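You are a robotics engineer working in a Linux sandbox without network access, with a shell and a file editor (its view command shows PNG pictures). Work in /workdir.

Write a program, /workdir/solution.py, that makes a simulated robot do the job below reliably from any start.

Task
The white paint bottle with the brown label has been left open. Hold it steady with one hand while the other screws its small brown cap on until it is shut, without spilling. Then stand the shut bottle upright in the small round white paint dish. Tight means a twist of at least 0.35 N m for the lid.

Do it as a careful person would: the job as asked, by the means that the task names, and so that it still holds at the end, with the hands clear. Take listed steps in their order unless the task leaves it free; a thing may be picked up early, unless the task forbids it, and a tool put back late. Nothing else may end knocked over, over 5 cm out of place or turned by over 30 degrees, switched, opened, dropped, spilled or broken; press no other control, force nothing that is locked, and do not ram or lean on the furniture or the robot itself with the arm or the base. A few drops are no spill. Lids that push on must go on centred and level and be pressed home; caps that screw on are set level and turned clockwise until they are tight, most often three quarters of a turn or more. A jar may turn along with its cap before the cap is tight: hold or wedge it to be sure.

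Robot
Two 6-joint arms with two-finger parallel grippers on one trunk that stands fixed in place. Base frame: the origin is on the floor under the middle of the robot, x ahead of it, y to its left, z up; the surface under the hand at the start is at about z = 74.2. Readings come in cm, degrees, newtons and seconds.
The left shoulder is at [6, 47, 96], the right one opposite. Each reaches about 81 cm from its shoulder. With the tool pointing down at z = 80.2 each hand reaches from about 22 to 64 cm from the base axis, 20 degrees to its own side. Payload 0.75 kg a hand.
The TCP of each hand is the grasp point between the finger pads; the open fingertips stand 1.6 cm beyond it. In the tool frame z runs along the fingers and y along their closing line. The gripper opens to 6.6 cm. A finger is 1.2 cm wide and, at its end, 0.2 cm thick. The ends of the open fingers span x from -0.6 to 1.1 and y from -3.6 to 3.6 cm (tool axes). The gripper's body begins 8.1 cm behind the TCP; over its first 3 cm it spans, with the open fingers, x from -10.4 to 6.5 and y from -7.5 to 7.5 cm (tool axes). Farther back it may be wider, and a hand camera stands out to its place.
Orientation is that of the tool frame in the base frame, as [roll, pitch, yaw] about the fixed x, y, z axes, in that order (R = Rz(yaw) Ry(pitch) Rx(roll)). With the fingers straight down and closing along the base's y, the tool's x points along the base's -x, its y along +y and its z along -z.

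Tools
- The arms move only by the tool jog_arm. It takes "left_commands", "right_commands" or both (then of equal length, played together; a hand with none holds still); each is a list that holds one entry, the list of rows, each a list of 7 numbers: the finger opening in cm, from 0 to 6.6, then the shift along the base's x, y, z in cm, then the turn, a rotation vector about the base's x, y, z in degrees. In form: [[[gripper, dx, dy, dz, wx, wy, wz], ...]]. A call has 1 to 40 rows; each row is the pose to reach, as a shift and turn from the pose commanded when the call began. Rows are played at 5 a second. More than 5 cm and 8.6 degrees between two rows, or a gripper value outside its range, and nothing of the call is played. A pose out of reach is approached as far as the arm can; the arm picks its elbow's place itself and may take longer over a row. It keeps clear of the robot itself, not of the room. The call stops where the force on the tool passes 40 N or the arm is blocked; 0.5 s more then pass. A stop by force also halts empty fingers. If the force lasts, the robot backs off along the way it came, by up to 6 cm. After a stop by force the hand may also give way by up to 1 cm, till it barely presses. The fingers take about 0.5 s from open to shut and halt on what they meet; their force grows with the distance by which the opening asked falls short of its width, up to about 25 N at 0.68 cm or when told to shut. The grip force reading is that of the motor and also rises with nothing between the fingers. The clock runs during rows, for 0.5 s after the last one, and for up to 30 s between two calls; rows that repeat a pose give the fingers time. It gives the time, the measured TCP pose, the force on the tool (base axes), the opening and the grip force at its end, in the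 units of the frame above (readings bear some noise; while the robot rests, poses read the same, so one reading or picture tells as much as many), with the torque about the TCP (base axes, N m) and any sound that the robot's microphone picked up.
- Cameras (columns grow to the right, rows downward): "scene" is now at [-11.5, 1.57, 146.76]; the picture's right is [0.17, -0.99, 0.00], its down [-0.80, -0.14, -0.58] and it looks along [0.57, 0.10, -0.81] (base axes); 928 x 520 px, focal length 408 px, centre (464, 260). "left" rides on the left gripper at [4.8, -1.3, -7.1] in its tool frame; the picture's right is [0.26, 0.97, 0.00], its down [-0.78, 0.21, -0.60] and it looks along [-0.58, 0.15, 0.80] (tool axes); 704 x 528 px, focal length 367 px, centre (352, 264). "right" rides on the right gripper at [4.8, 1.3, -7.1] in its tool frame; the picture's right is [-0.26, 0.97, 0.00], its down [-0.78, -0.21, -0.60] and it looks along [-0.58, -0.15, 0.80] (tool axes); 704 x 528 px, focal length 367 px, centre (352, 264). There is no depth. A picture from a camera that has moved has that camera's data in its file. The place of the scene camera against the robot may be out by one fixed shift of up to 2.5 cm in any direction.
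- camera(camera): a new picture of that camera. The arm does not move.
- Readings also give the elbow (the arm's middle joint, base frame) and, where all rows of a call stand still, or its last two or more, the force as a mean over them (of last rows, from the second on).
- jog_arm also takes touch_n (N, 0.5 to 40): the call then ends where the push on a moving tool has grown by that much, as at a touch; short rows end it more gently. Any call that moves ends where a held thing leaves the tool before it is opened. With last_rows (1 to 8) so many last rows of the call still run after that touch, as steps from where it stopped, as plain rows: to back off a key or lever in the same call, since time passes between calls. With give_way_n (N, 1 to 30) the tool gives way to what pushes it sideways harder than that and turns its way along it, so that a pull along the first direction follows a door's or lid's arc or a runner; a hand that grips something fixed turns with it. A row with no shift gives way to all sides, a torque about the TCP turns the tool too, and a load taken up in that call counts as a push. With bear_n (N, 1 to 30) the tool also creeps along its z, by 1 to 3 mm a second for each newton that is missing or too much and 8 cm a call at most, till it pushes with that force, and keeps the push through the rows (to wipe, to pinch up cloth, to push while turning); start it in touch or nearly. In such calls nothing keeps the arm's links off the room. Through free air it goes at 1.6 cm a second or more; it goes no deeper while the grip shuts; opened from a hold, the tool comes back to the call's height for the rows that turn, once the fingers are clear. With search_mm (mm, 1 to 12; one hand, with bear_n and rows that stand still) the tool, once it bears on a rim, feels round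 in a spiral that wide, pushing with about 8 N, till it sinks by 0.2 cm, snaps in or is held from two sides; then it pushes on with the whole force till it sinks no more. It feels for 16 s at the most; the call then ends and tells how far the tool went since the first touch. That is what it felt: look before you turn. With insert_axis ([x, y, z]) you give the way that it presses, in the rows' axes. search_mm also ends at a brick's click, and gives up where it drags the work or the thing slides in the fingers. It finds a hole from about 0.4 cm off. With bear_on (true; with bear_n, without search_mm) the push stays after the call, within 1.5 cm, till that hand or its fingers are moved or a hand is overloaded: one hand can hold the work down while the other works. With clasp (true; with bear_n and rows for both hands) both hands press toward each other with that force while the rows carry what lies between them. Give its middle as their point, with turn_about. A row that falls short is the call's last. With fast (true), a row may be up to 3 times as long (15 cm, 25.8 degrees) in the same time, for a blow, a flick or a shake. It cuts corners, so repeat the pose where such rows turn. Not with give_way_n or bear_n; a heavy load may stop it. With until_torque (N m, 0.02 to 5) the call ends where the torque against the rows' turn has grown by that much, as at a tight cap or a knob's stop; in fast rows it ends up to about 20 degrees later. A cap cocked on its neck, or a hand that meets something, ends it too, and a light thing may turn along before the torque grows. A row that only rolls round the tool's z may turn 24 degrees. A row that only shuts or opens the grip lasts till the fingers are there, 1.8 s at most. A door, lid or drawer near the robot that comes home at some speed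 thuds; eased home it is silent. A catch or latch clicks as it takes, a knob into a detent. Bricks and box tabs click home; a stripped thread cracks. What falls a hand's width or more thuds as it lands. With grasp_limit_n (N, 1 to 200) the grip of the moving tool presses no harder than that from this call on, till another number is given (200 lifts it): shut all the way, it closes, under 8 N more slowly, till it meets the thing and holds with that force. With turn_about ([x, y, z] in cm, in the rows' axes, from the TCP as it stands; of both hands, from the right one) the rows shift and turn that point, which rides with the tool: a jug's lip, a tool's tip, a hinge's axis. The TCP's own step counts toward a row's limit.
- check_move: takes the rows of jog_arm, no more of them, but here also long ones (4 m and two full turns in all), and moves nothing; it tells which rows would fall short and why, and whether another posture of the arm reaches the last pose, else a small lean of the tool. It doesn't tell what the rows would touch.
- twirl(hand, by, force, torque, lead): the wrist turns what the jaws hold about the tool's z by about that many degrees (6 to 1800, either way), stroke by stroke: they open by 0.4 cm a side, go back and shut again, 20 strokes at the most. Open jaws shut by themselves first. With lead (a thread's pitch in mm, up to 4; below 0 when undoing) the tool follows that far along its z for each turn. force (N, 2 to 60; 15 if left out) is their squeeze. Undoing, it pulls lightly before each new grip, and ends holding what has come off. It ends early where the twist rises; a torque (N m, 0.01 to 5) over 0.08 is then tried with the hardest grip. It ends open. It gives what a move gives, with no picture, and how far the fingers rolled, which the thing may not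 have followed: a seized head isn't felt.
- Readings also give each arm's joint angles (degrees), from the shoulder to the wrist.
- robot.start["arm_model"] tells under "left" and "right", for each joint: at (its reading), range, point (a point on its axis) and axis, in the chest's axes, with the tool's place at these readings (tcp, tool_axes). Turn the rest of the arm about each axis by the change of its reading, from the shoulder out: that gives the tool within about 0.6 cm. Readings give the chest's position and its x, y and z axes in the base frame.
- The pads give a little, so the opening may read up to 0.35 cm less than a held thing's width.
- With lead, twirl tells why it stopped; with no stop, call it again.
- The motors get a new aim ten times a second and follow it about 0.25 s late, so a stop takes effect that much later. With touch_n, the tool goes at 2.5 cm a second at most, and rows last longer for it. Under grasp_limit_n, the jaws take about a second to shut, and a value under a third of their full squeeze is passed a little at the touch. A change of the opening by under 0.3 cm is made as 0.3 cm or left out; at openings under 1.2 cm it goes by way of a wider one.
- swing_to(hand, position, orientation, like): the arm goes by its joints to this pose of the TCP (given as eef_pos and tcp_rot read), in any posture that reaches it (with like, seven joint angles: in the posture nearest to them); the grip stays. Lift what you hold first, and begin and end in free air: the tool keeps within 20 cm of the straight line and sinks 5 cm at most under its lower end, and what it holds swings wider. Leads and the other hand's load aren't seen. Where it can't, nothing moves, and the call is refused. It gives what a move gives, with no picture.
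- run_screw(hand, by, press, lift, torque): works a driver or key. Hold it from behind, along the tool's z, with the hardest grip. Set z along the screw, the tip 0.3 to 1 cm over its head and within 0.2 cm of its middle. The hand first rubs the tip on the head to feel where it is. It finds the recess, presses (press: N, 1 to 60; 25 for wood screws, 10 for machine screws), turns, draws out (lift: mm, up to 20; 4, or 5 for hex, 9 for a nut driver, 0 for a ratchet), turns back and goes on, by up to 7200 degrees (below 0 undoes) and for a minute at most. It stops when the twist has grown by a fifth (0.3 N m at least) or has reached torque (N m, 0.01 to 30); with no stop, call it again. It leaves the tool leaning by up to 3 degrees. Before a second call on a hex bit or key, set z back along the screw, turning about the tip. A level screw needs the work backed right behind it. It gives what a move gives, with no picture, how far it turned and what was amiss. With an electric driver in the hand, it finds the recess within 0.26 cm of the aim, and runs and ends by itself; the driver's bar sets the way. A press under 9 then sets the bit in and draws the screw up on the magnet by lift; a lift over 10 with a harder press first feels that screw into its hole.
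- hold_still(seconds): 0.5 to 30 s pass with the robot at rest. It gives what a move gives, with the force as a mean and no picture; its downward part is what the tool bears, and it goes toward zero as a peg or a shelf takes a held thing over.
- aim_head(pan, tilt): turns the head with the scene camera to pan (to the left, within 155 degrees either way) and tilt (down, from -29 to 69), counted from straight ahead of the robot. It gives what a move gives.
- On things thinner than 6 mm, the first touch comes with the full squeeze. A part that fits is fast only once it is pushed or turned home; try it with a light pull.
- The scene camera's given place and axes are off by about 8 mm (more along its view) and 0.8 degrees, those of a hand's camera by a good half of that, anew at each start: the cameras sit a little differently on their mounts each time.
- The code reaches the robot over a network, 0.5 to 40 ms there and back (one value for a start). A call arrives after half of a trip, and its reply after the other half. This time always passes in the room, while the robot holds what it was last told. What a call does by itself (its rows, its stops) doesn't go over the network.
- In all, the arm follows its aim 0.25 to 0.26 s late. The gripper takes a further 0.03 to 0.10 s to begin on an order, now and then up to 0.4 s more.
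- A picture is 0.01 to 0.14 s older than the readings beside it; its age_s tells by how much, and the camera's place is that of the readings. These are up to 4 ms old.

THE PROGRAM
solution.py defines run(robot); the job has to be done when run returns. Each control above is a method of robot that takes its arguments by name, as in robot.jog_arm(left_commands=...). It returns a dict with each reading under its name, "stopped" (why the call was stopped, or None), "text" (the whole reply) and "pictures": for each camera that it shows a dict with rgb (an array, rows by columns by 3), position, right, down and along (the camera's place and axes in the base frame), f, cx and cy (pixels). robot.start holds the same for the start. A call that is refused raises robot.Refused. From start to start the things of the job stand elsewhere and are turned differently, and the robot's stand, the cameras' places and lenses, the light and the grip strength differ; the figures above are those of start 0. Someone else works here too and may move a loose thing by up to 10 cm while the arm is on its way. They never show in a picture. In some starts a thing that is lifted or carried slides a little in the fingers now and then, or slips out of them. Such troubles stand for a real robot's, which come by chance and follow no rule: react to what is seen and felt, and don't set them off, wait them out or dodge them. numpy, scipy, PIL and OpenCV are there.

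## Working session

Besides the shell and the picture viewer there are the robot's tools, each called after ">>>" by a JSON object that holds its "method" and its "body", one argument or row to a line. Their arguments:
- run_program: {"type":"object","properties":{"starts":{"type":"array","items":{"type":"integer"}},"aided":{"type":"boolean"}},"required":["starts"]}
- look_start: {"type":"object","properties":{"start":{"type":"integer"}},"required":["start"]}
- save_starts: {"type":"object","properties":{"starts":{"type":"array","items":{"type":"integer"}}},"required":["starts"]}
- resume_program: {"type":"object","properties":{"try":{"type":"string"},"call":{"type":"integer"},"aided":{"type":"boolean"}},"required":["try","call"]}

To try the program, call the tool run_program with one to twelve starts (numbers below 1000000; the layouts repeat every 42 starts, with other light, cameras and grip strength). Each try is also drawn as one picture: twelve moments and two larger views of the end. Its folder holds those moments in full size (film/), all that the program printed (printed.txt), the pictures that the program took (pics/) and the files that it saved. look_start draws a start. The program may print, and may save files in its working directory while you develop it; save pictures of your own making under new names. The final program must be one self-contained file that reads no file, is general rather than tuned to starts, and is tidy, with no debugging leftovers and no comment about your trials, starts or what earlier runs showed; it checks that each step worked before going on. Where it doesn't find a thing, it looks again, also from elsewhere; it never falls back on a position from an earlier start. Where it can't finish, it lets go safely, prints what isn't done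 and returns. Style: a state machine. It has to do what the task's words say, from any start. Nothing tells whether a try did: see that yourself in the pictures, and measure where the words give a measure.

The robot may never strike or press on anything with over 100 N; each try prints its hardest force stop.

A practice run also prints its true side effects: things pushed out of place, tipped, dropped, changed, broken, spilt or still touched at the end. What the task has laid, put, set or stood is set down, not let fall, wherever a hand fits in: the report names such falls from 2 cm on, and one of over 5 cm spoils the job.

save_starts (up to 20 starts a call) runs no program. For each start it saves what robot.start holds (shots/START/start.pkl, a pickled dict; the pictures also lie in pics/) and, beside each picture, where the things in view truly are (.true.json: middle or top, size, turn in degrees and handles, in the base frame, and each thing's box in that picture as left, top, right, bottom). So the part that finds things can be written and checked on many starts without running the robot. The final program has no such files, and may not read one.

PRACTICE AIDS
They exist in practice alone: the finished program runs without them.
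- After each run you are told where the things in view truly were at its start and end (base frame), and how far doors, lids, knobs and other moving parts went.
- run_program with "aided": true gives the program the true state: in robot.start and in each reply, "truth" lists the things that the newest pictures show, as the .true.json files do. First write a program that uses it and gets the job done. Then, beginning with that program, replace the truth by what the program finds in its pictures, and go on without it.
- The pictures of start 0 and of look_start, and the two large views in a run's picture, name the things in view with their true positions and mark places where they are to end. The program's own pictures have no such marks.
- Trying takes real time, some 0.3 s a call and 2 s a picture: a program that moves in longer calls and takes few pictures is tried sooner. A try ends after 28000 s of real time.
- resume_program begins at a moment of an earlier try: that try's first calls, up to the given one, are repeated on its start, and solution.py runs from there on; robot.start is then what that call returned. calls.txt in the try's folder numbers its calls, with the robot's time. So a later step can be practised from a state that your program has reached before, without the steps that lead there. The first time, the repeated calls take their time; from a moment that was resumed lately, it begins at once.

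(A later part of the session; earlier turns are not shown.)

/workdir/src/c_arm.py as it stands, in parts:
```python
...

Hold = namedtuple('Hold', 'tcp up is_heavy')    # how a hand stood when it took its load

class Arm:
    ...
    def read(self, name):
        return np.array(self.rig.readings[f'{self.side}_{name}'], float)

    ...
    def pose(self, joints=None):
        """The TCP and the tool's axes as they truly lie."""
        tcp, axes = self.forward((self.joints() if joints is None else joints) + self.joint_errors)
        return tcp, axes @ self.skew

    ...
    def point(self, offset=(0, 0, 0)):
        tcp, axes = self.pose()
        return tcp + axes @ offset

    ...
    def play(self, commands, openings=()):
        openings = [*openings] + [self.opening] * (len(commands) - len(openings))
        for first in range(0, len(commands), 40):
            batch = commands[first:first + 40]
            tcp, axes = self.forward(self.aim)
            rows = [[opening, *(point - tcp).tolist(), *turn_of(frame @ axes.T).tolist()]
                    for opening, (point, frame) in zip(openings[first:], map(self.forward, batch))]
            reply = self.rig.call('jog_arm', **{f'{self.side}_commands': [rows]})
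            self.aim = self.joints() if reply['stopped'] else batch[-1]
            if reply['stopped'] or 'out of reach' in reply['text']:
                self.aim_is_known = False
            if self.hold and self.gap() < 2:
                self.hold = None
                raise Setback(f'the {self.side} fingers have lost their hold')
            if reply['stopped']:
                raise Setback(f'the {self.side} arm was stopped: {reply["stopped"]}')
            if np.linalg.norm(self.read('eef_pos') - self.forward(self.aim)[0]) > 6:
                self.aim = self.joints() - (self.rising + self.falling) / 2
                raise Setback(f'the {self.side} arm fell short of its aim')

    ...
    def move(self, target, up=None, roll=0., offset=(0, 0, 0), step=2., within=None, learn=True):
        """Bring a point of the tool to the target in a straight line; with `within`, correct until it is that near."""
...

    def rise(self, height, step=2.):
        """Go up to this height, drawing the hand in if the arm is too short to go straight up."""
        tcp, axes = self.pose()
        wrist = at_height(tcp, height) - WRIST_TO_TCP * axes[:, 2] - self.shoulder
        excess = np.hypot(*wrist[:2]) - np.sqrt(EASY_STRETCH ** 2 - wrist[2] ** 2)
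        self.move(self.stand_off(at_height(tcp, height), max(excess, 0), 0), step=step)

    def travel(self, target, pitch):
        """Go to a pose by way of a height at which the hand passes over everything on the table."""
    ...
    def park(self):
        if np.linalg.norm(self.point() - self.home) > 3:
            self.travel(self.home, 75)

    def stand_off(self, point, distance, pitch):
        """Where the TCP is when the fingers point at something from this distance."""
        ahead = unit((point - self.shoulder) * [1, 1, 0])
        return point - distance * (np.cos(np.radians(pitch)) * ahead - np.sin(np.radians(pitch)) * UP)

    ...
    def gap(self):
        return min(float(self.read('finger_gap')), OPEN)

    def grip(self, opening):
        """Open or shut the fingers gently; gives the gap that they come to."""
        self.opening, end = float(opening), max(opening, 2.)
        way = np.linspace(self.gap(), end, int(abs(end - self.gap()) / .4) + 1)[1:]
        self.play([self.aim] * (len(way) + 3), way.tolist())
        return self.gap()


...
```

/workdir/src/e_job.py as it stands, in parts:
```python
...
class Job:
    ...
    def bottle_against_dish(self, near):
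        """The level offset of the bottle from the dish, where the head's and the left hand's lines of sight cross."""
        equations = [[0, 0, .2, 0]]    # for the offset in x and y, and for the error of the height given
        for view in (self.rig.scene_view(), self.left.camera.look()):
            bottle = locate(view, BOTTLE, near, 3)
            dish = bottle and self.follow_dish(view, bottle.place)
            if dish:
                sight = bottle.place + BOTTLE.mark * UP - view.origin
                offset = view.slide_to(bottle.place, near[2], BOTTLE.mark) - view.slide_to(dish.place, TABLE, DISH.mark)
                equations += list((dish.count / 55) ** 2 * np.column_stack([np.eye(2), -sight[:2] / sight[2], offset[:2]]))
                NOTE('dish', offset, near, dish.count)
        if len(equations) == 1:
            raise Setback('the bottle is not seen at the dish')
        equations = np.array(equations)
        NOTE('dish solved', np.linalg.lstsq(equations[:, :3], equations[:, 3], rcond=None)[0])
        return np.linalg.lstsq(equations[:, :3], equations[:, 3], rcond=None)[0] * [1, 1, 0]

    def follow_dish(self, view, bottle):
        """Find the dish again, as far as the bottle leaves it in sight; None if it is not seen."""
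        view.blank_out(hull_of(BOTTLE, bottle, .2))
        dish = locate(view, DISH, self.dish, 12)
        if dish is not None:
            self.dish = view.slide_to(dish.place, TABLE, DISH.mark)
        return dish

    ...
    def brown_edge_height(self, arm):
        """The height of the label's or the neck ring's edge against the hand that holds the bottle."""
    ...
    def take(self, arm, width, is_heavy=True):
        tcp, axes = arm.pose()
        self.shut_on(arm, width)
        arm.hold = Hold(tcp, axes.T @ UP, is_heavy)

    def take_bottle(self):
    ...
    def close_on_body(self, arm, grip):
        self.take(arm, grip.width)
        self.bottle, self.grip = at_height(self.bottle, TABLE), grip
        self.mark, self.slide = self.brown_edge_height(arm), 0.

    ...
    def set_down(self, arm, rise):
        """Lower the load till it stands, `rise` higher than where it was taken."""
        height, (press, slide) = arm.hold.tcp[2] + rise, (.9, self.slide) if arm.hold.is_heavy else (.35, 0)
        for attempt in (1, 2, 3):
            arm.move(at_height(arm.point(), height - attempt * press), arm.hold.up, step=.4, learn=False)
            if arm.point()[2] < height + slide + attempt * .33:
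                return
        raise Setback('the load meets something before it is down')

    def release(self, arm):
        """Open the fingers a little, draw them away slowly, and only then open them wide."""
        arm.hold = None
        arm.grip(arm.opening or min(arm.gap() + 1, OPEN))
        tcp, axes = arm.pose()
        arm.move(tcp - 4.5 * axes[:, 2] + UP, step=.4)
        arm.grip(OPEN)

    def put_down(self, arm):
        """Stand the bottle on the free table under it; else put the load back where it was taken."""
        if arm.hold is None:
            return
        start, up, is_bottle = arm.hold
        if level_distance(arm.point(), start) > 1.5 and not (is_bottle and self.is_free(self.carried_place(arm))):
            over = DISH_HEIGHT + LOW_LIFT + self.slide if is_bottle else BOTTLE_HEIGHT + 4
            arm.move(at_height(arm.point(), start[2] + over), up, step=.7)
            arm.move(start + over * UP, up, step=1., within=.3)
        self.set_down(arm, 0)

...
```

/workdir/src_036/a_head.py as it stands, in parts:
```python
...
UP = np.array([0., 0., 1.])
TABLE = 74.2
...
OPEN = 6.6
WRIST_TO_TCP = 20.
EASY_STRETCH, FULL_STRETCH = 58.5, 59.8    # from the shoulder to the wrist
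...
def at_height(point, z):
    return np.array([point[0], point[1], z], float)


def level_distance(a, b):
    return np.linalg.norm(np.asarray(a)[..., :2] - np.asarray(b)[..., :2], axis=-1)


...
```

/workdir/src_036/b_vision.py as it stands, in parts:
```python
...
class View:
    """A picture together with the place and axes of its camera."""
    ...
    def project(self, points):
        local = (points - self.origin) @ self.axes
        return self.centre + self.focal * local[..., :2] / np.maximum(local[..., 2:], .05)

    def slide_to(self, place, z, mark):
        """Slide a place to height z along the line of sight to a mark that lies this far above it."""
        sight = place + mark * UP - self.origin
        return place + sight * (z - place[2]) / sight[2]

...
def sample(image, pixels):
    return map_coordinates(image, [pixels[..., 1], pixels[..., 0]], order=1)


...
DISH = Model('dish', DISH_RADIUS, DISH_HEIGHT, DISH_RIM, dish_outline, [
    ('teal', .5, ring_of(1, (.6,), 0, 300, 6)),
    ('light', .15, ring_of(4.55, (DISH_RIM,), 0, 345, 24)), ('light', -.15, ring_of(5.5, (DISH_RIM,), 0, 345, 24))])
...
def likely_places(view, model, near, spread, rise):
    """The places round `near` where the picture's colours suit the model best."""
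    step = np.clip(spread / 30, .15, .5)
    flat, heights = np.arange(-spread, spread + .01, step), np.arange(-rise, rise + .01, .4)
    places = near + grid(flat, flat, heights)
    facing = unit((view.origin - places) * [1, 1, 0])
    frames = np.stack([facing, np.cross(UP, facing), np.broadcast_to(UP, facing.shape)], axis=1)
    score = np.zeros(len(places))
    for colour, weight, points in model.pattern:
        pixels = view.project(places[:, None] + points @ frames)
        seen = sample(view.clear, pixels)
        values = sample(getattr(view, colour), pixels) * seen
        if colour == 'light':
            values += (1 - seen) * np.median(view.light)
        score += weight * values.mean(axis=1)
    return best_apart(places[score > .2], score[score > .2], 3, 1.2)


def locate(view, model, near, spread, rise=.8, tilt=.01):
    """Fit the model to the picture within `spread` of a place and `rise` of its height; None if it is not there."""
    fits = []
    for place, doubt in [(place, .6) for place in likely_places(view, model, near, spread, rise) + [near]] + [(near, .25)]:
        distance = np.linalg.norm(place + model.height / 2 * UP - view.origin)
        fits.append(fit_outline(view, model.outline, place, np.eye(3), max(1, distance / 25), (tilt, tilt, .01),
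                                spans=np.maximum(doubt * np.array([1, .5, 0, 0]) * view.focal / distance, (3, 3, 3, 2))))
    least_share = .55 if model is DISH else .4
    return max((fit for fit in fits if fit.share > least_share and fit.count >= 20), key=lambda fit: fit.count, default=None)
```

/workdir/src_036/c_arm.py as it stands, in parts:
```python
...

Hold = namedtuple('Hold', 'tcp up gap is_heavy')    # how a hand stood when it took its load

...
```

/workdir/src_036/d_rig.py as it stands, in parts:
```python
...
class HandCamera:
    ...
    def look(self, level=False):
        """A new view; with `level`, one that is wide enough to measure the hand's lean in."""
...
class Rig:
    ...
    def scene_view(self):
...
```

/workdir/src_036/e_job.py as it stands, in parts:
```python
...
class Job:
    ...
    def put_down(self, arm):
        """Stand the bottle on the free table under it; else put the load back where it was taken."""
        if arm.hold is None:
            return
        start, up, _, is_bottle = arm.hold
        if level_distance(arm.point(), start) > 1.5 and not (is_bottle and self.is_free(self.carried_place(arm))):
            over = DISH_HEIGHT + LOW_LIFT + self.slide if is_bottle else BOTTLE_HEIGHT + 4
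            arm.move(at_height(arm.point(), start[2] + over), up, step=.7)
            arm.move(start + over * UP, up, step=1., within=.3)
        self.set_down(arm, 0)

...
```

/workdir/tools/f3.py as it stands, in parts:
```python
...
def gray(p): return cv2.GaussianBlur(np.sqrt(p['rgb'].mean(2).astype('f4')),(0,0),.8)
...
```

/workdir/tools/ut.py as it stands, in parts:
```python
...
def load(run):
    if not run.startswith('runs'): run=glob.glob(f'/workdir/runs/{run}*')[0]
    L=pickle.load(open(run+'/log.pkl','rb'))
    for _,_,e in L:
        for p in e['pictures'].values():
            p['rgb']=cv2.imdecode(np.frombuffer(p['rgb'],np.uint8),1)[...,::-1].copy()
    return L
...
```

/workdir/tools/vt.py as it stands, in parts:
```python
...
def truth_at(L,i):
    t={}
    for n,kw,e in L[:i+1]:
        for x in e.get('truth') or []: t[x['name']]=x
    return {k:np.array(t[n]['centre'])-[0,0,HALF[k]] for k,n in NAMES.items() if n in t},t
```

```bash
cd /workdir && cp -r src src_038 && python3 - <<'EOF'
import re
def sub(path, old, new, count=1):
    s = open(path).read()
    assert s.count(old) >= 1, (path, old)
    assert count != 1 or s.count(old) == 1, (path, old, s.count(old))
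    open(path, 'w').write(s.replace(old, new))
A, E, V = 'src/c_arm.py', 'src/e_job.py', 'src/b_vision.py'
sub(A, "Hold = namedtuple('Hold', 'tcp up is_heavy')", "Hold = namedtuple('Hold', 'tcp up gap is_heavy')")
sub(A, "if self.hold and self.gap() < 2:", "if self.hold and self.gap() < self.hold.gap - .5:")
sub(A, '''    def rise(self, height, step=2.):
        """Go up to this height, drawing the hand in if the arm is too short to go straight up."""
        tcp, axes = self.pose()
        wrist = at_height(tcp, height) - WRIST_TO_TCP * axes[:, 2] - self.shoulder
        excess = np.hypot(*wrist[:2]) - np.sqrt(EASY_STRETCH ** 2 - wrist[2] ** 2)
        self.move(self.stand_off(at_height(tcp, height), max(excess, 0), 0), step=step)
''', '''    def within_reach(self, target):
        """The target, drawn in as far as the arm is too short to get there without turning the hand."""
        wrist = target - WRIST_TO_TCP * self.pose()[1][:, 2] - self.shoulder
        excess = np.hypot(*wrist[:2]) - np.sqrt(EASY_STRETCH ** 2 - wrist[2] ** 2)
        return self.stand_off(target, max(excess, 0), 0)

    def rise(self, height, step=2.):
        self.move(self.within_reach(at_height(self.point(), height)), step=step)
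''')
sub(A, '''            self.travel(self.home, 75)
''', '''            self.travel(self.home, 75)
        if self.opening < OPEN:
            self.grip(OPEN)
''')
sub(E, '''        arm.hold = Hold(tcp, axes.T @ UP, is_heavy)
''', '''        arm.hold, self.slide = Hold(tcp, axes.T @ UP, arm.gap(), is_heavy), 0.
''')
sub(E, "self.mark, self.slide = self.brown_edge_height(arm), 0.", "self.mark = self.brown_edge_height(arm)")
sub(E, '''        height, (press, slide) = arm.hold.tcp[2] + rise, (.9, self.slide) if arm.hold.is_heavy else (.35, 0)
        for attempt in (1, 2, 3):
            arm.move(at_height(arm.point(), height - attempt * press), arm.hold.up, step=.4, learn=False)
            if arm.point()[2] < height + slide + attempt * .33:
                return
''', '''        place = at_height(arm.point(), min(arm.hold.tcp[2] + rise + self.slide, arm.point()[2]))
        for press, tolerance in ((.7, .4), (1.3, .9)):
            arm.move(place - press * UP, arm.hold.up, step=.4, learn=False)
            if arm.point()[2] < place[2] + tolerance:
                return
''')
sub(E, "arm.move(tcp - 4.5 * axes[:, 2] + UP, step=.4)", "arm.move(arm.within_reach(tcp - 4.5 * axes[:, 2] + UP), step=.4)")
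sub(E, "start, up, is_bottle = arm.hold\n", "start, up, _, is_bottle = arm.hold\n")
sub(E, "for view in (self.rig.scene_view(), self.left.camera.look()):", "for view in (self.left.camera.look(), self.rig.scene_view()):")
sub(V, "least_share = .55 if model is DISH else .4", "least_share = .65 if model is DISH else .4")
EOF
cat tools/t2.py; cat tools/s1.py; cat tools/q13.py
```

```text
# compact trace for the right carry: t2.py run lo hi
from vt import *
np.set_printoptions(precision=1,suppress=True,linewidth=200)
run=sys.argv[1]; L=load(run); lo,hi=int(sys.argv[2]),int(sys.argv[3]); N=pickle.load(open(f'/workdir/runs/{run}/notes.pkl','rb'))
for i in range(lo,min(hi+1,len(L))):
    n,kw,e=L[i]; T=truth_at(L,i)[0]
    notes=' '.join(('=='+x[2]) if x[0]=='state' else 'slide %.1f'%x[2][2] for x in N if x[1]==i and (x[0]=='state' or x[0]=='note' and x[2][0]=='slide'))
    if 'clock' not in e:
        if notes: print(i,'   ',notes)
        continue
    a='left' if 'left_commands' in kw else 'right'
    ax=(T['c']+.8*UP)-(T['b']+8.4*UP); tilt=np.degrees(np.arctan2(np.hypot(*ax[:2]),ax[2])); foot=T['b']+8.4*UP-8.4*unit(ax)
    print(i,a[0],np.array(e[a+'_eef_pos']),'g%.1f'%e[a+'_finger_gap'],'Fz%.0f'%e[a+'_force'][2],'foot-dish',foot-T['d'],'tilt %.0f'%tilt,(e.get('stopped') or '')[30:60],notes)
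# compact summary of runs
import pickle,glob,sys,numpy as np
np.set_printoptions(precision=2,suppress=True,linewidth=250)
for run in [r for a in sys.argv[1:] for r in sorted(glob.glob(f'/workdir/runs/{a}*'))]:
    N=pickle.load(open(run+'/notes.pkl','rb'))
    print('#',run.split('/')[-1],' '.join(f'{n[2][:7]}@{n[1]}' for n in N if n[0]=='state' and n[2]!='work_spot'))
    off=[n[2] for n in N if n[0]=='note' and n[2][0]=='offset']
    print('  seat',' '.join('%.0f/%.1f/%.0f'%(100*np.hypot(*o[2][:2]),o[2][2]-16.8,np.hypot(*o[4])) for o in off))
    print('  twist',' '.join('%d:%.2f'%(n[2][1],n[2][2]) for n in N if n[0]=='note' and n[2][0]=='twist' and (n[2][2]>.15 or n[2][1]==140)))
    print('  weak',' '.join(f'{n[2]}@{n[1]}:'+('NONE' if n[9] is None else '%.2f/%d'%n[9][2:]) for n in N if n[0]=='locate' and (n[9] is None and n[5][2]!=90 or n[9] is not None and n[9][2]<.55)))
    print('  merit',{n[2]:round(float(n[9]),2) for n in N if n[0]=='look'},'spots',[(n[2][:2].round(1).tolist(),float(n[4])) for n in N if n[0]=='spot'])
from vt import *
import os
np.set_printoptions(precision=2,suppress=True,linewidth=220)
lo,hi=int(sys.argv[2]),int(sys.argv[3])
for r in sorted(glob.glob(f'/workdir/runs/{sys.argv[1]}*')):
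    run=os.path.basename(r); N=pickle.load(open(r+'/notes.pkl','rb')); L=load(run); print('#',run)
    for n in N:
        if not lo<=n[1]<=hi: continue
        if n[0]=='note' and n[2][0]=='dish': print(n[1],L[n[1]][1]['camera'][:1],'off',n[2][1][:2],'near z %.1f'%(n[2][2][2]-74.2),end=' | ')
        if n[0]=='note' and n[2][0]=='dish solved':
            T=truth_at(L,n[1])[0]; print('solved',n[2][1],'true',(T['b']-T['d']))
```

```bash
cd /workdir/tools && cat > g1.py <<'EOF'
# gap variation while the fingers are shut
import pickle,glob,sys,numpy as np
for run in [r for a in sys.argv[1:] for r in sorted(glob.glob(f'/workdir/runs/{a}*'))]:
    L=pickle.load(open(run+'/log.pkl','rb')); out=[]
    for a in ('left','right'):
        cur=None
        for i,(n,kw,e) in enumerate(L):
            if a+'_commands' in kw:
                o=kw[a+'_commands'][0][-1][0]
                if o==0:
                    if cur is None: cur=[i,[]]
                    cur[1].append(e[a+'_finger_gap'])
                elif cur is not None:
                    g=cur[1]; out.append(f'{a[0]}@{cur[0]} {g[0]:.2f}>{min(g):.2f}'); cur=None
    print(run.split('/')[-1],' | '.join(out))
EOF
python3 g1.py 037 038; cat vt.py | head -40
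```

```text
037_start202 l@21 5.59>5.59 | l@48 3.26>3.26 | l@107 5.61>5.61 | r@117 3.23>3.23 | r@128 3.26>3.26 | r@158 5.82>5.82
037_start203 l@47 3.26>3.26 | l@94 5.62>5.62 | r@21 5.81>5.81 | r@110 3.26>3.26 | r@121 3.24>3.22 | r@153 5.78>5.78
037_start211 l@18 5.56>5.56 | l@40 3.24>3.24 | l@87 5.59>5.59 | r@110 3.27>3.27 | r@121 3.21>3.21 | r@149 5.97>5.97
037_start215 l@18 5.64>5.64 | l@48 5.61>5.58 | l@75 3.26>3.26 | l@148 5.61>5.61 | r@160 3.26>3.26 | r@171 3.26>3.26 | r@203 5.81>5.81 | r@237 5.81>5.81 | r@301 5.81>5.81 | r@365 5.81>5.81
038_start109 l@43 3.23>3.23 | l@82 5.67>5.67 | r@20 6.01>6.01 | r@91 3.28>3.28 | r@102 3.23>3.23 | r@130 6.01>5.96
038_start163 l@18 5.63>5.63 | l@41 3.26>3.23 | l@81 5.61>5.61 | r@94 3.23>3.23 | r@105 3.28>3.26 | r@143 5.98>5.98
038_start205 l@18 5.65>5.62 | l@41 3.25>3.25 | l@86 5.62>5.62 | r@96 3.25>3.25 | r@107 3.20>3.20 | r@140 5.95>5.95
038_start21 l@18 5.64>5.63 | l@46 3.22>3.22 | l@94 5.63>5.63 | r@104 3.26>3.26 | r@115 3.22>3.22 | r@144 5.90>5.89
038_start215 l@18 5.64>5.64 | l@46 3.26>3.26 | l@97 5.64>5.64 | r@106 3.26>3.26 | r@117 3.26>3.26 | r@148 5.92>5.81 | r@182 5.81>5.81
038_start216 l@18 5.64>5.64 | l@44 3.27>3.27 | l@86 5.64>5.64 | r@102 3.23>3.23 | r@113 3.17>3.17 | r@144 5.84>5.78
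038_start218 l@18 5.58>5.58 | l@40 3.24>3.24 | l@104 5.62>5.62 | r@116 3.22>3.20 | r@127 3.20>3.19 | r@161 5.98>5.98
038_start219 l@18 5.67>5.67 | l@45 3.28>3.28 | l@95 5.67>5.67 | r@107 3.25>3.25 | r@118 3.20>3.20 | r@149 5.93>5.93
038_start34 l@21 5.64>5.64 | l@48 3.25>3.25 | l@92 5.62>5.62 | r@105 3.22>3.22 | r@116 3.25>3.25 | r@148 5.88>5.85 | r@186 5.85>3.04 | r@237 5.85>5.85
038_start35 l@49 3.28>3.28 | l@108 5.66>5.66 | r@23 5.85>5.81 | r@124 3.24>3.24 | r@135 3.20>3.20 | r@165 5.81>5.81 | r@238 5.81>3.04
038_start39 l@18 5.60>5.60 | l@46 3.24>3.24 | l@92 5.62>5.62 | r@106 3.26>3.26 | r@117 3.22>3.22 | r@150 5.96>5.96 | r@185 5.96>3.08 | r@273 5.76>5.76 | r@316 5.76>5.76
038_start56 l@18 5.59>5.56 | l@47 5.59>5.56 | l@81 3.21>3.21 | l@127 5.51>5.51 | r@150 3.21>3.21 | r@161 3.21>3.21 | r@199 5.94>5.94
import sys,types,time; sys.path.insert(0,'/workdir/tools')
from ut import load,pics,mont,pickle,glob
import warnings; warnings.filterwarnings('ignore')
exec(''.join(open(f).read() for f in sorted(glob.glob('/workdir/src/[a-z]_*.py'))))
ROOM=turn([0,0,45])
def rawview(p): 
    v=View(p,np.array(p['position'],float),squared_up([p['right'],p['down'],p['along']])); v.rgb=p['rgb']; return v
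def canvas(view,s=2): return cv2.resize((255*(view.rgb[...,::-1]/255.)**.7).astype(np.uint8),None,fx=s,fy=s,interpolation=cv2.INTER_CUBIC)
def residuals(view,outline_for,fit,span=3):
    o=outline_for((view.origin-fit.place)@fit.axes)
    px,a,b=(view.project(fit.place+(o.points+.01*st)@fit.axes.T) for st in (0,o.along,o.outward))
    n=unit(a-px)[:,::-1]*[1,-1]; n*=np.sign(((b-px)*n).sum(1,keepdims=True))
    e,f,vis=find_edges(view,px,n,o.kinds,span); return o,px,n,e,f,vis
def draw(im,view,outline_for,fit,s=2):
    o,px,n,e,f,vis=residuals(view,outline_for,fit)
    for p,q,ok,v in zip(px,e,f,vis):
        good=ok and np.linalg.norm(p-q)<1
        cv2.circle(im,tuple(np.clip(((p+.5)*s-.5)*16,-1e6,1e6).astype(int).tolist()),24,(0,255,0) if good else (0,0,255) if v else (255,0,0),-1,cv2.LINE_AA,4)
    return px
def cropto(im,px,s=2,size=480,pad=25):
    px=px[(px>0).all(1)&(px<[im.shape[1]/s,im.shape[0]/s]).all(1)]
    if not len(px): return cv2.resize(im,(size,size))
    c=(px.min(0)+px.max(0))/2*s; w=int((np.ptp(px,axis=0).max()/2+pad)*s)
    return cv2.resize(cv2.getRectSubPix(im,(2*w,2*w),tuple(c.tolist())),(size,size),interpolation=cv2.INTER_AREA)
NAMES={'b':'sepia wash bottle','c':'lid','d':'paint dish'}
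HALF={'b':8.4,'c':.8,'d':1.15}
def truth_at(L,i):
    t={}
    for n,kw,e in L[:i+1]:
        for x in e.get('truth') or []: t[x['name']]=x
    return {k:np.array(t[n]['centre'])-[0,0,HALF[k]] for k,n in NAMES.items() if n in t},t
```

```bash
cd /workdir && python3 - <<'EOF'
def sub(path, old, new):
    s = open(path).read()
    assert s.count(old) == 1, (path, old, s.count(old))
    open(path, 'w').write(s.replace(old, new))
sub('src/b_vision.py', '''    score = np.zeros(len(places))
    for colour, weight, points in model.pattern:
        pixels = view.project(places[:, None] + points @ frames)
        seen = sample(view.clear, pixels)
        values = sample(getattr(view, colour), pixels) * seen
        if colour == 'light':
            values += (1 - seen) * np.median(view.light)
        score += weight * values.mean(axis=1)
''', '''    score, where_hidden = np.zeros(len(places)), {'brown': 0, 'teal': .3, 'light': np.median(view.light)}
    for colour, weight, points in model.pattern:
        pixels = view.project(places[:, None] + points @ frames)
        seen = sample(view.clear, pixels)
        score += weight * (seen * sample(getattr(view, colour), pixels) + (1 - seen) * where_hidden[colour]).mean(axis=1)
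''')
EOF
cd tools; cat l1.py; cat > d9.py <<'EOF'
# redo all dish fits, also from a first guess that is 3 cm out
from vt import *
import os
np.set_printoptions(precision=1,suppress=True,linewidth=220)
rng=np.random.default_rng(0)
for r in [r for a in sys.argv[1:] for r in sorted(glob.glob(f'/workdir/runs/{a}*'))]:
    run=os.path.basename(r); N=pickle.load(open(r+'/notes.pkl','rb')); L=load(run); out=[]
    for n in N:
        if n[0]!='locate' or n[2]!='dish': continue
        cam=L[n[1]][1]['camera']; p=L[n[1]][2]['pictures'][cam]
        v=View(p,n[3],n[4]); v.clear=np.unpackbits(n[11])[:v.gray.size].reshape(v.gray.shape).astype(np.float32)
        T=truth_at(L,n[1])[0]; a=rng.uniform(0,6.3)
        s=f'{n[1]}{cam[0]}'+('*' if level_distance(T['b'],T['d'])<3 else '')
        for near in (n[5], n[5]+3*np.array([np.cos(a),np.sin(a),0])):
            f=locate(v,DISH,near,n[6],*n[7],**n[8])
            s+=' NONE' if f is None else ' %.1f/%.2f'%(level_distance(v.slide_to(f.place,TABLE,DISH.mark),T['d']),f.share)
        out.append(s)
    print(run,' | '.join(out),flush=True)
EOF
time python3 d9.py 038
```

```text
# redo logged locates: l1.py run:index:model ...
from vt import *
np.set_printoptions(precision=2,suppress=True,linewidth=200)
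CACHE={}
def get(run):
    if run not in CACHE: CACHE[run]=load(run),pickle.load(open(glob.glob(f'/workdir/runs/{run}')[0]+'/notes.pkl','rb'))
    return CACHE[run]
def logged(run,idx,name):
    L,N=get(run)
    n=[n for n in N if n[0]=='locate' and n[1]==idx and n[2]==name][0]
    p=list(L[idx][2]['pictures'].values())[0]
    v=View(p,n[3],n[4]); v.rgb=p['rgb']; v.clear=np.unpackbits(n[11]).reshape(v.gray.shape).astype(np.float32)
    return v,n
MODELS={m.name:m for m in globals().values() if isinstance(m,Model)}
if __name__=='__main__':
    ims=[]
    for a in sys.argv[1:]:
        run,idx,name,*alt=a.split(':'); v,n=logged(run,int(idx),name); m=MODELS[alt[0] if alt else name]
        fit=locate(v,m,n[5],n[6],*n[7],**n[8])
        print(a,None if fit is None else (fit.place,fit.share,fit.count),'near',n[5],'cands',likely_places(v,m,n[5],n[6],.8))
        if fit is None: fit=fit_outline(v,m.outline,n[5],np.eye(3),1,.01); print('   direct',fit.place,fit.share,fit.count)
        im=canvas(v,1); im[v.clear<.5]=im[v.clear<.5]*.6+[0,0,60]; draw(im,v,m.outline,fit,1); ims.append(im)
    mont(ims,3 if len(ims)!=4 else 2,'/workdir/view/a.png',.9,labels=sys.argv[1:])
038_start109 9s 0.7/0.88 0.7/0.88 | 122l 1.1/0.77 1.1/0.77 | 132l 1.2/0.77 1.2/0.77 | 145s* 0.8/0.80 0.8/0.78 | 146l* 1.1/0.89 1.1/0.89 | 149s* 0.7/0.82 0.7/0.82 | 150l* 1.1/0.91 1.1/0.91 | 158s* NONE NONE | 159l* 1.2/0.83 1.2/0.80
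038_start163 9s 1.5/0.98 1.5/0.98 | 127l 0.4/0.76 0.4/0.76 | 145l 0.4/0.79 0.4/0.79 | 156s* 1.6/0.91 1.6/0.91 | 157l* 0.3/0.92 0.3/0.92 | 160s* 1.5/0.92 1.5/0.92 | 161l* 0.4/0.91 0.4/0.91 | 169s* 1.8/0.86 1.7/0.80 | 170l* 0.4/0.88 0.4/0.88
038_start205 9s 1.3/0.97 1.3/0.97 | 127l 0.7/0.82 0.7/0.82 | 142l 0.6/0.78 0.6/0.78 | 153s* 1.4/0.92 1.4/0.92 | 154l* 0.6/0.85 0.6/0.85 | 157s* 1.3/0.87 1.3/0.87 | 158l* 0.6/0.83 0.6/0.83 | 166s* 1.4/0.69 1.5/0.70 | 167l* 0.6/0.91 0.6/0.94Traceback (most recent call last):
  File "/workdir/tools/d9.py", line 10, in <module>
    cam=L[n[1]][1]['camera']; p=L[n[1]][2]['pictures'][cam]
        ~~~~~~~~~~^^^^^^^^^^
KeyError: 'camera'

real	0m13.138s
user	0m12.512s
sys	0m0.461s
```

```bash
cd /workdir/tools && sed -i "s/cam=L\[n\[1\]\]\[1\]\['camera'\]; p=L\[n\[1\]\]\[2\]\['pictures'\]\[cam\]/i=max(k for k in range(n[1]+1) if L[k][0]=='camera'); cam=L[i][1]['camera']; p=L[i][2]['pictures'][cam]/" d9.py && time python3 d9.py 038_start2 038_start3 038_start56 037
```

```text
038_start205 9s 1.3/0.97 1.3/0.97 | 127l 0.7/0.82 0.7/0.82 | 142l 0.6/0.78 0.6/0.78 | 153s* 1.4/0.92 1.4/0.92 | 154l* 0.6/0.85 0.6/0.85 | 157s* 1.3/0.87 1.3/0.87 | 158l* 0.6/0.83 0.6/0.83 | 166s* 1.4/0.69 1.5/0.70 | 167l* 0.6/0.91 0.6/0.94
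038_start21 9s 4.0/1.00 4.0/1.00 | 135l 9.3/0.84 9.3/0.84 | 146l 9.1/0.94 9.1/0.94 | 153s* 3.9/0.84 NONE | 154l* 9.1/0.85 9.1/0.85 | 162l* NONE NONE | 163l* 9.1/0.89 9.1/0.89
038_start215 9s 1.6/0.80 1.6/0.80 | 137l 0.5/0.98 0.5/0.98 | 150l 0.5/0.99 0.5/0.99 | 168s 0.7/0.80 0.7/0.80 | 170l 0.3/0.99 0.3/0.99 | 184l 0.3/0.98 0.3/0.98 | 191s* 0.7/0.68 0.7/0.68 | 192l* 0.3/0.86 0.3/0.86 | 196s* NONE NONE | 197l* 0.3/0.88 0.3/0.88 | 201s* NONE NONE | 202l* 0.3/0.88 0.3/0.88 | 210s* NONE NONE | 211l* 0.3/0.89 0.3/0.89
038_start216 9s 1.1/1.00 1.1/1.00 | 134l 0.7/0.84 0.7/0.84 | 146l 0.7/0.94 0.7/0.94 | 153s* 1.0/1.00 1.0/1.00 | 154l* 0.7/0.88 0.7/0.86 | 158s* 1.0/1.00 1.0/1.00 | 159l* 0.7/0.84 0.7/0.84 | 167s* 1.1/1.00 1.2/1.00 | 168l* 0.7/0.77 0.7/0.77
038_start218 9s 0.7/1.00 0.7/1.00 | 148l 0.2/1.00 0.2/1.00 | 163l 0.3/0.80 0.1/0.82 | 170s* 0.8/1.00 0.8/1.00 | 171l* 0.2/0.98 0.2/0.98 | 175s* 0.9/0.98 0.9/0.98 | 176l* 0.2/1.00 0.2/1.00 | 184s* 0.9/1.00 0.9/1.00 | 185l* 0.2/1.00 0.2/1.00
038_start219 9s 1.9/1.00 1.9/1.00 | 138l 1.2/0.72 1.2/0.72 | 151l 1.2/0.73 1.2/0.73 | 164s* 1.9/0.88 1.9/0.88 | 165l* 1.2/0.95 1.2/0.95 | 169s* 1.9/0.78 1.9/0.78 | 170l* 1.1/0.92 1.1/0.92 | 178s* NONE NONE | 179l* 1.2/0.89 1.2/0.89
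038_start34 9s 0.5/1.00 0.5/1.00 | 136l 0.6/0.99 0.6/0.99 | 150l 0.6/0.98 0.6/0.98 | 170s 0.6/1.00 0.6/1.00 | 172l 0.3/0.99 0.3/0.99 | 188l 0.3/0.99 0.3/0.99 | 217s 0.7/1.00 0.7/1.00 | 219l 0.4/0.98 0.4/0.98 | 239l 0.4/0.99 0.4/0.99 | 250s* 0.7/1.00 0.7/1.00 | 251l* 0.4/0.98 0.4/0.98 | 255s* 0.7/0.91 0.7/0.91 | 256l* 0.4/0.98 0.4/0.98 | 264s* 0.8/1.00 0.8/1.00 | 265l* 0.4/1.00 0.4/1.00
038_start35 9s 0.9/1.00 0.9/1.00 | 155l 1.1/0.76 1.1/0.77 | 167l 1.1/0.76 1.1/0.76 | 178s* 1.0/1.00 1.0/1.00 | 179l* 1.1/0.88 1.1/0.89 | 183s* 1.0/0.98 1.0/0.98 | 184l* 1.1/0.91 1.1/0.91 | 192s* 1.0/0.78 1.1/0.66 | 193l* 1.3/0.85 1.3/0.85 | 203s* 1.1/0.75 1.1/0.75 | 205l* NONE NONE | 208l* NONE NONE | 211r* NONE NONE | 214l* 1.0/0.95 NONE | 224s* 1.0/0.76 1.0/0.76 | 226l* 1.1/0.83 1.1/0.83 | 240l* NONE NONE | 269s* 0.9/0.89 0.9/0.89 | 271l* 1.2/0.95 1.2/0.95 | 274l* NONE NONE | 277r* NONE NONE | 280l* 0.9/0.94 0.9/0.91 | 283l* 1.0/0.85 1.0/0.85 | 285s* 0.9/0.87 NONE | 286l* 0.9/0.93 0.9/0.93
038_start39 9s 0.1/1.00 0.1/1.00 | 137l 0.6/0.76 0.6/0.77 | 152l 0.6/0.73 0.6/0.71 | 170s 0.3/1.00 0.3/1.00 | 172l 0.6/0.79 0.6/0.79 | 187l 0.6/0.69 0.6/0.69 | 215s 0.4/1.00 0.4/1.00 | 217l 0.6/0.77 0.6/0.77 | 255s 0.4/1.00 0.4/1.00 | 257l 0.6/0.78 0.6/0.78 | 275l 0.5/0.71 0.5/0.70 | 299s 0.4/1.00 0.4/1.00 | 301l 0.6/0.78 0.6/0.78 | 318l 0.6/0.71 0.6/0.71 | 329s* 0.5/0.97 0.5/0.97 | 330l* 0.6/0.74 0.6/0.74 | 333s* 0.5/1.00 0.5/1.00 | 334l* 0.6/0.77 0.6/0.77 | 343s* 0.6/1.00 0.5/1.00 | 344l* NONE NONE
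038_start56 9s 0.9/1.00 0.9/1.00 | 38s 1.0/1.00 1.0/1.00 | 71s 0.9/1.00 0.9/1.00 | 181l 0.7/1.00 0.7/1.00 | 201l 0.7/0.99 0.7/0.99 | 212s* 1.0/1.00 1.0/1.00 | 213l* 0.6/1.00 0.6/1.00 | 217s* 1.0/1.00 1.0/1.00 | 218l* 0.6/1.00 0.6/1.00 | 226s* 1.1/0.76 1.1/0.85 | 227l* 0.6/1.00 0.6/1.00
037_start202 9s 0.5/1.00 0.5/1.00 | 149l 0.3/0.99 0.3/0.99 | 160l 0.3/1.00 0.3/1.00 | 171s* 0.4/1.00 0.4/1.00 | 172l* 0.3/1.00 0.3/1.00 | 176s* 0.4/1.00 0.4/1.00 | 177l* 0.3/0.98 0.3/0.98 | 185s* 0.5/0.89 0.5/0.86 | 186l* 0.3/1.00 0.3/1.00
037_start203 9s 0.3/1.00 0.3/1.00 | 141l 0.9/0.78 0.9/0.78 | 155l 0.9/0.79 0.9/0.79 | 162s* 0.2/0.96 0.2/0.96 | 163l* 0.9/0.92 0.9/0.92 | 166s* 0.3/0.93 0.3/0.93 | 167l* 0.9/0.88 0.9/0.88 | 175s* 0.3/1.00 0.2/1.00 | 176l* 0.9/0.83 0.9/0.83
037_start211 9s 0.5/1.00 0.5/1.00 | 142l 0.2/0.90 0.2/0.92 | 151l 0.3/0.94 0.3/0.94 | 158s* 0.5/1.00 0.5/1.00 | 159l* 0.3/0.89 0.3/0.89 | 167s* 0.4/0.89 0.4/0.87 | 168l* 0.3/0.83 0.3/0.83
037_start215 9s 1.5/0.80 1.5/0.80 | 39s 1.4/0.80 1.4/0.80 | 191l 0.4/0.98 0.4/0.98 | 205l 0.5/0.97 0.5/0.97 | 223s 0.6/0.79 0.6/0.79 | 225l 0.3/0.96 0.3/0.96 | 239l 0.4/0.96 0.4/0.96 | 248s* 0.6/0.71 0.6/0.71 | 253s* 0.6/0.68 0.6/0.67 | 254l* 0.4/0.97 0.4/0.97 | 258s* 0.6/0.68 NONE | 259l* 0.3/0.86 0.3/0.86 | 263s* 0.6/0.70 0.6/0.70 | 268s* 0.6/0.67 0.6/0.67 | 269l* 0.4/0.97 0.4/0.97 | 289s 0.7/0.79 0.7/0.79 | 291l 0.3/0.98 0.3/0.98 | 303l 0.3/0.98 0.3/0.98 | 310s* 0.1/0.67 NONE | 311l* 0.3/0.90 0.3/0.90 | 315s* NONE NONE | 316l* 0.3/0.91 0.3/0.92 | 321s* NONE NONE | 322l* 0.3/0.95 0.3/0.95 | 325s* 0.0/0.67 NONE | 326l* 0.3/0.89 0.3/0.89 | 329s* NONE NONE | 330l* 0.3/0.94 0.3/0.94 | 350s 0.6/0.79 0.6/0.79 | 352l 0.3/0.95 0.3/0.95 | 367l 0.3/0.99 0.3/0.99 | 374s* NONE NONE | 375l* 0.3/0.97 0.3/0.97 | 378s* NONE NONE | 383s* 0.6/0.68 0.6/0.68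 | 384l* 0.3/1.00 0.3/1.00 | 387s* 0.6/0.68 0.6/0.68 | 388l* 0.3/0.98 0.3/0.97 | 396s* 0.2/0.91 0.2/0.87 | 397l* 0.3/0.89 0.3/0.89
real	1m7.757s
user	1m7.300s
sys	0m0.604s
```

```bash
cd /workdir/tools && ls ../runs/038_start21/; cat ../runs/038_start21/printed.txt | tail -20; python3 - <<'EOF'
from vt import *
np.set_printoptions(precision=1,suppress=True,linewidth=220)
L=load('038_start21'); print(len(L))
last=None
for i,(n,kw,e) in enumerate(L):
    for x in e.get('truth') or []:
        if x['name']=='paint dish' and (last is None or np.linalg.norm(np.array(x['centre'])-last)>.1):
            last=np.array(x['centre']); print(i,n,last)
N=pickle.load(open('/workdir/runs/038_start21/notes.pkl','rb'))
print([ (n[1],n[9] and n[9][0].round(1),n[10]) for n in N if n[0]=='locate' and n[2]=='dish'])
import inspect,ut; print(inspect.getsource(ut.load))
EOF
```

```text
calls.txt
film
film.png
log.pkl
notes.pkl
pics
printed.txt
solution.py
170
0 start [30.7 -7.5 75.4]
[(9, array([37.5, -6.1, 76.3]), array([40. , -6.2, 74.2])), (135, array([39.3, -5.7, 75. ]), array([40. , -6.2, 74.2])), (146, array([39.3, -5.8, 75. ]), array([40. , -6.2, 74.2])), (153, array([37.4, -6. , 76.6]), array([40. , -6.2, 74.2])), (154, array([39.2, -5.7, 75.1]), array([40. , -6.2, 74.2])), (162, array([39.2, -6.5, 73.9]), array([40. , -6.2, 74.2])), (163, array([39.1, -5.5, 75.2]), array([40. , -6.2, 74.2]))]
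def load(run):
    if not run.startswith('runs'): run=glob.glob(f'/workdir/runs/{run}*')[0]
    L=pickle.load(open(run+'/log.pkl','rb'))
    for _,_,e in L:
        for p in e['pictures'].values():
            p['rgb']=cv2.imdecode(np.frombuffer(p['rgb'],np.uint8),1)[...,::-1].copy()
    return L
```

```bash
cd /workdir && python3 - <<'EOF'
def sub(path, old, new):
    s = open(path).read()
    assert s.count(old) == 1, (path, old, s.count(old))
    open(path, 'w').write(s.replace(old, new))
E='src/e_job.py'
sub('src/b_vision.py', "least_share = .65 if", "least_share = .6 if")
sub(E, "for view in (self.left.camera.look(), self.rig.scene_view()):", "for view, spread in ((self.left.camera.look(), 12), (self.rig.scene_view(), 3)):")
sub(E, "dish = bottle and self.follow_dish(view, bottle.place)", "dish = bottle and self.follow_dish(view, bottle.place, spread)")
sub(E, "def follow_dish(self, view, bottle):", "def follow_dish(self, view, bottle, spread=12):")
sub(E, "dish = locate(view, DISH, self.dish, 12)", "dish = locate(view, DISH, self.dish, spread)")
sub('tools/ut.py', "run=glob.glob(f'/workdir/runs/{run}*')[0]", "run=sorted(glob.glob(f'/workdir/runs/{run}*'))[0]")
EOF
tools/dev.sh && echo ok
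```

```text
ok
```

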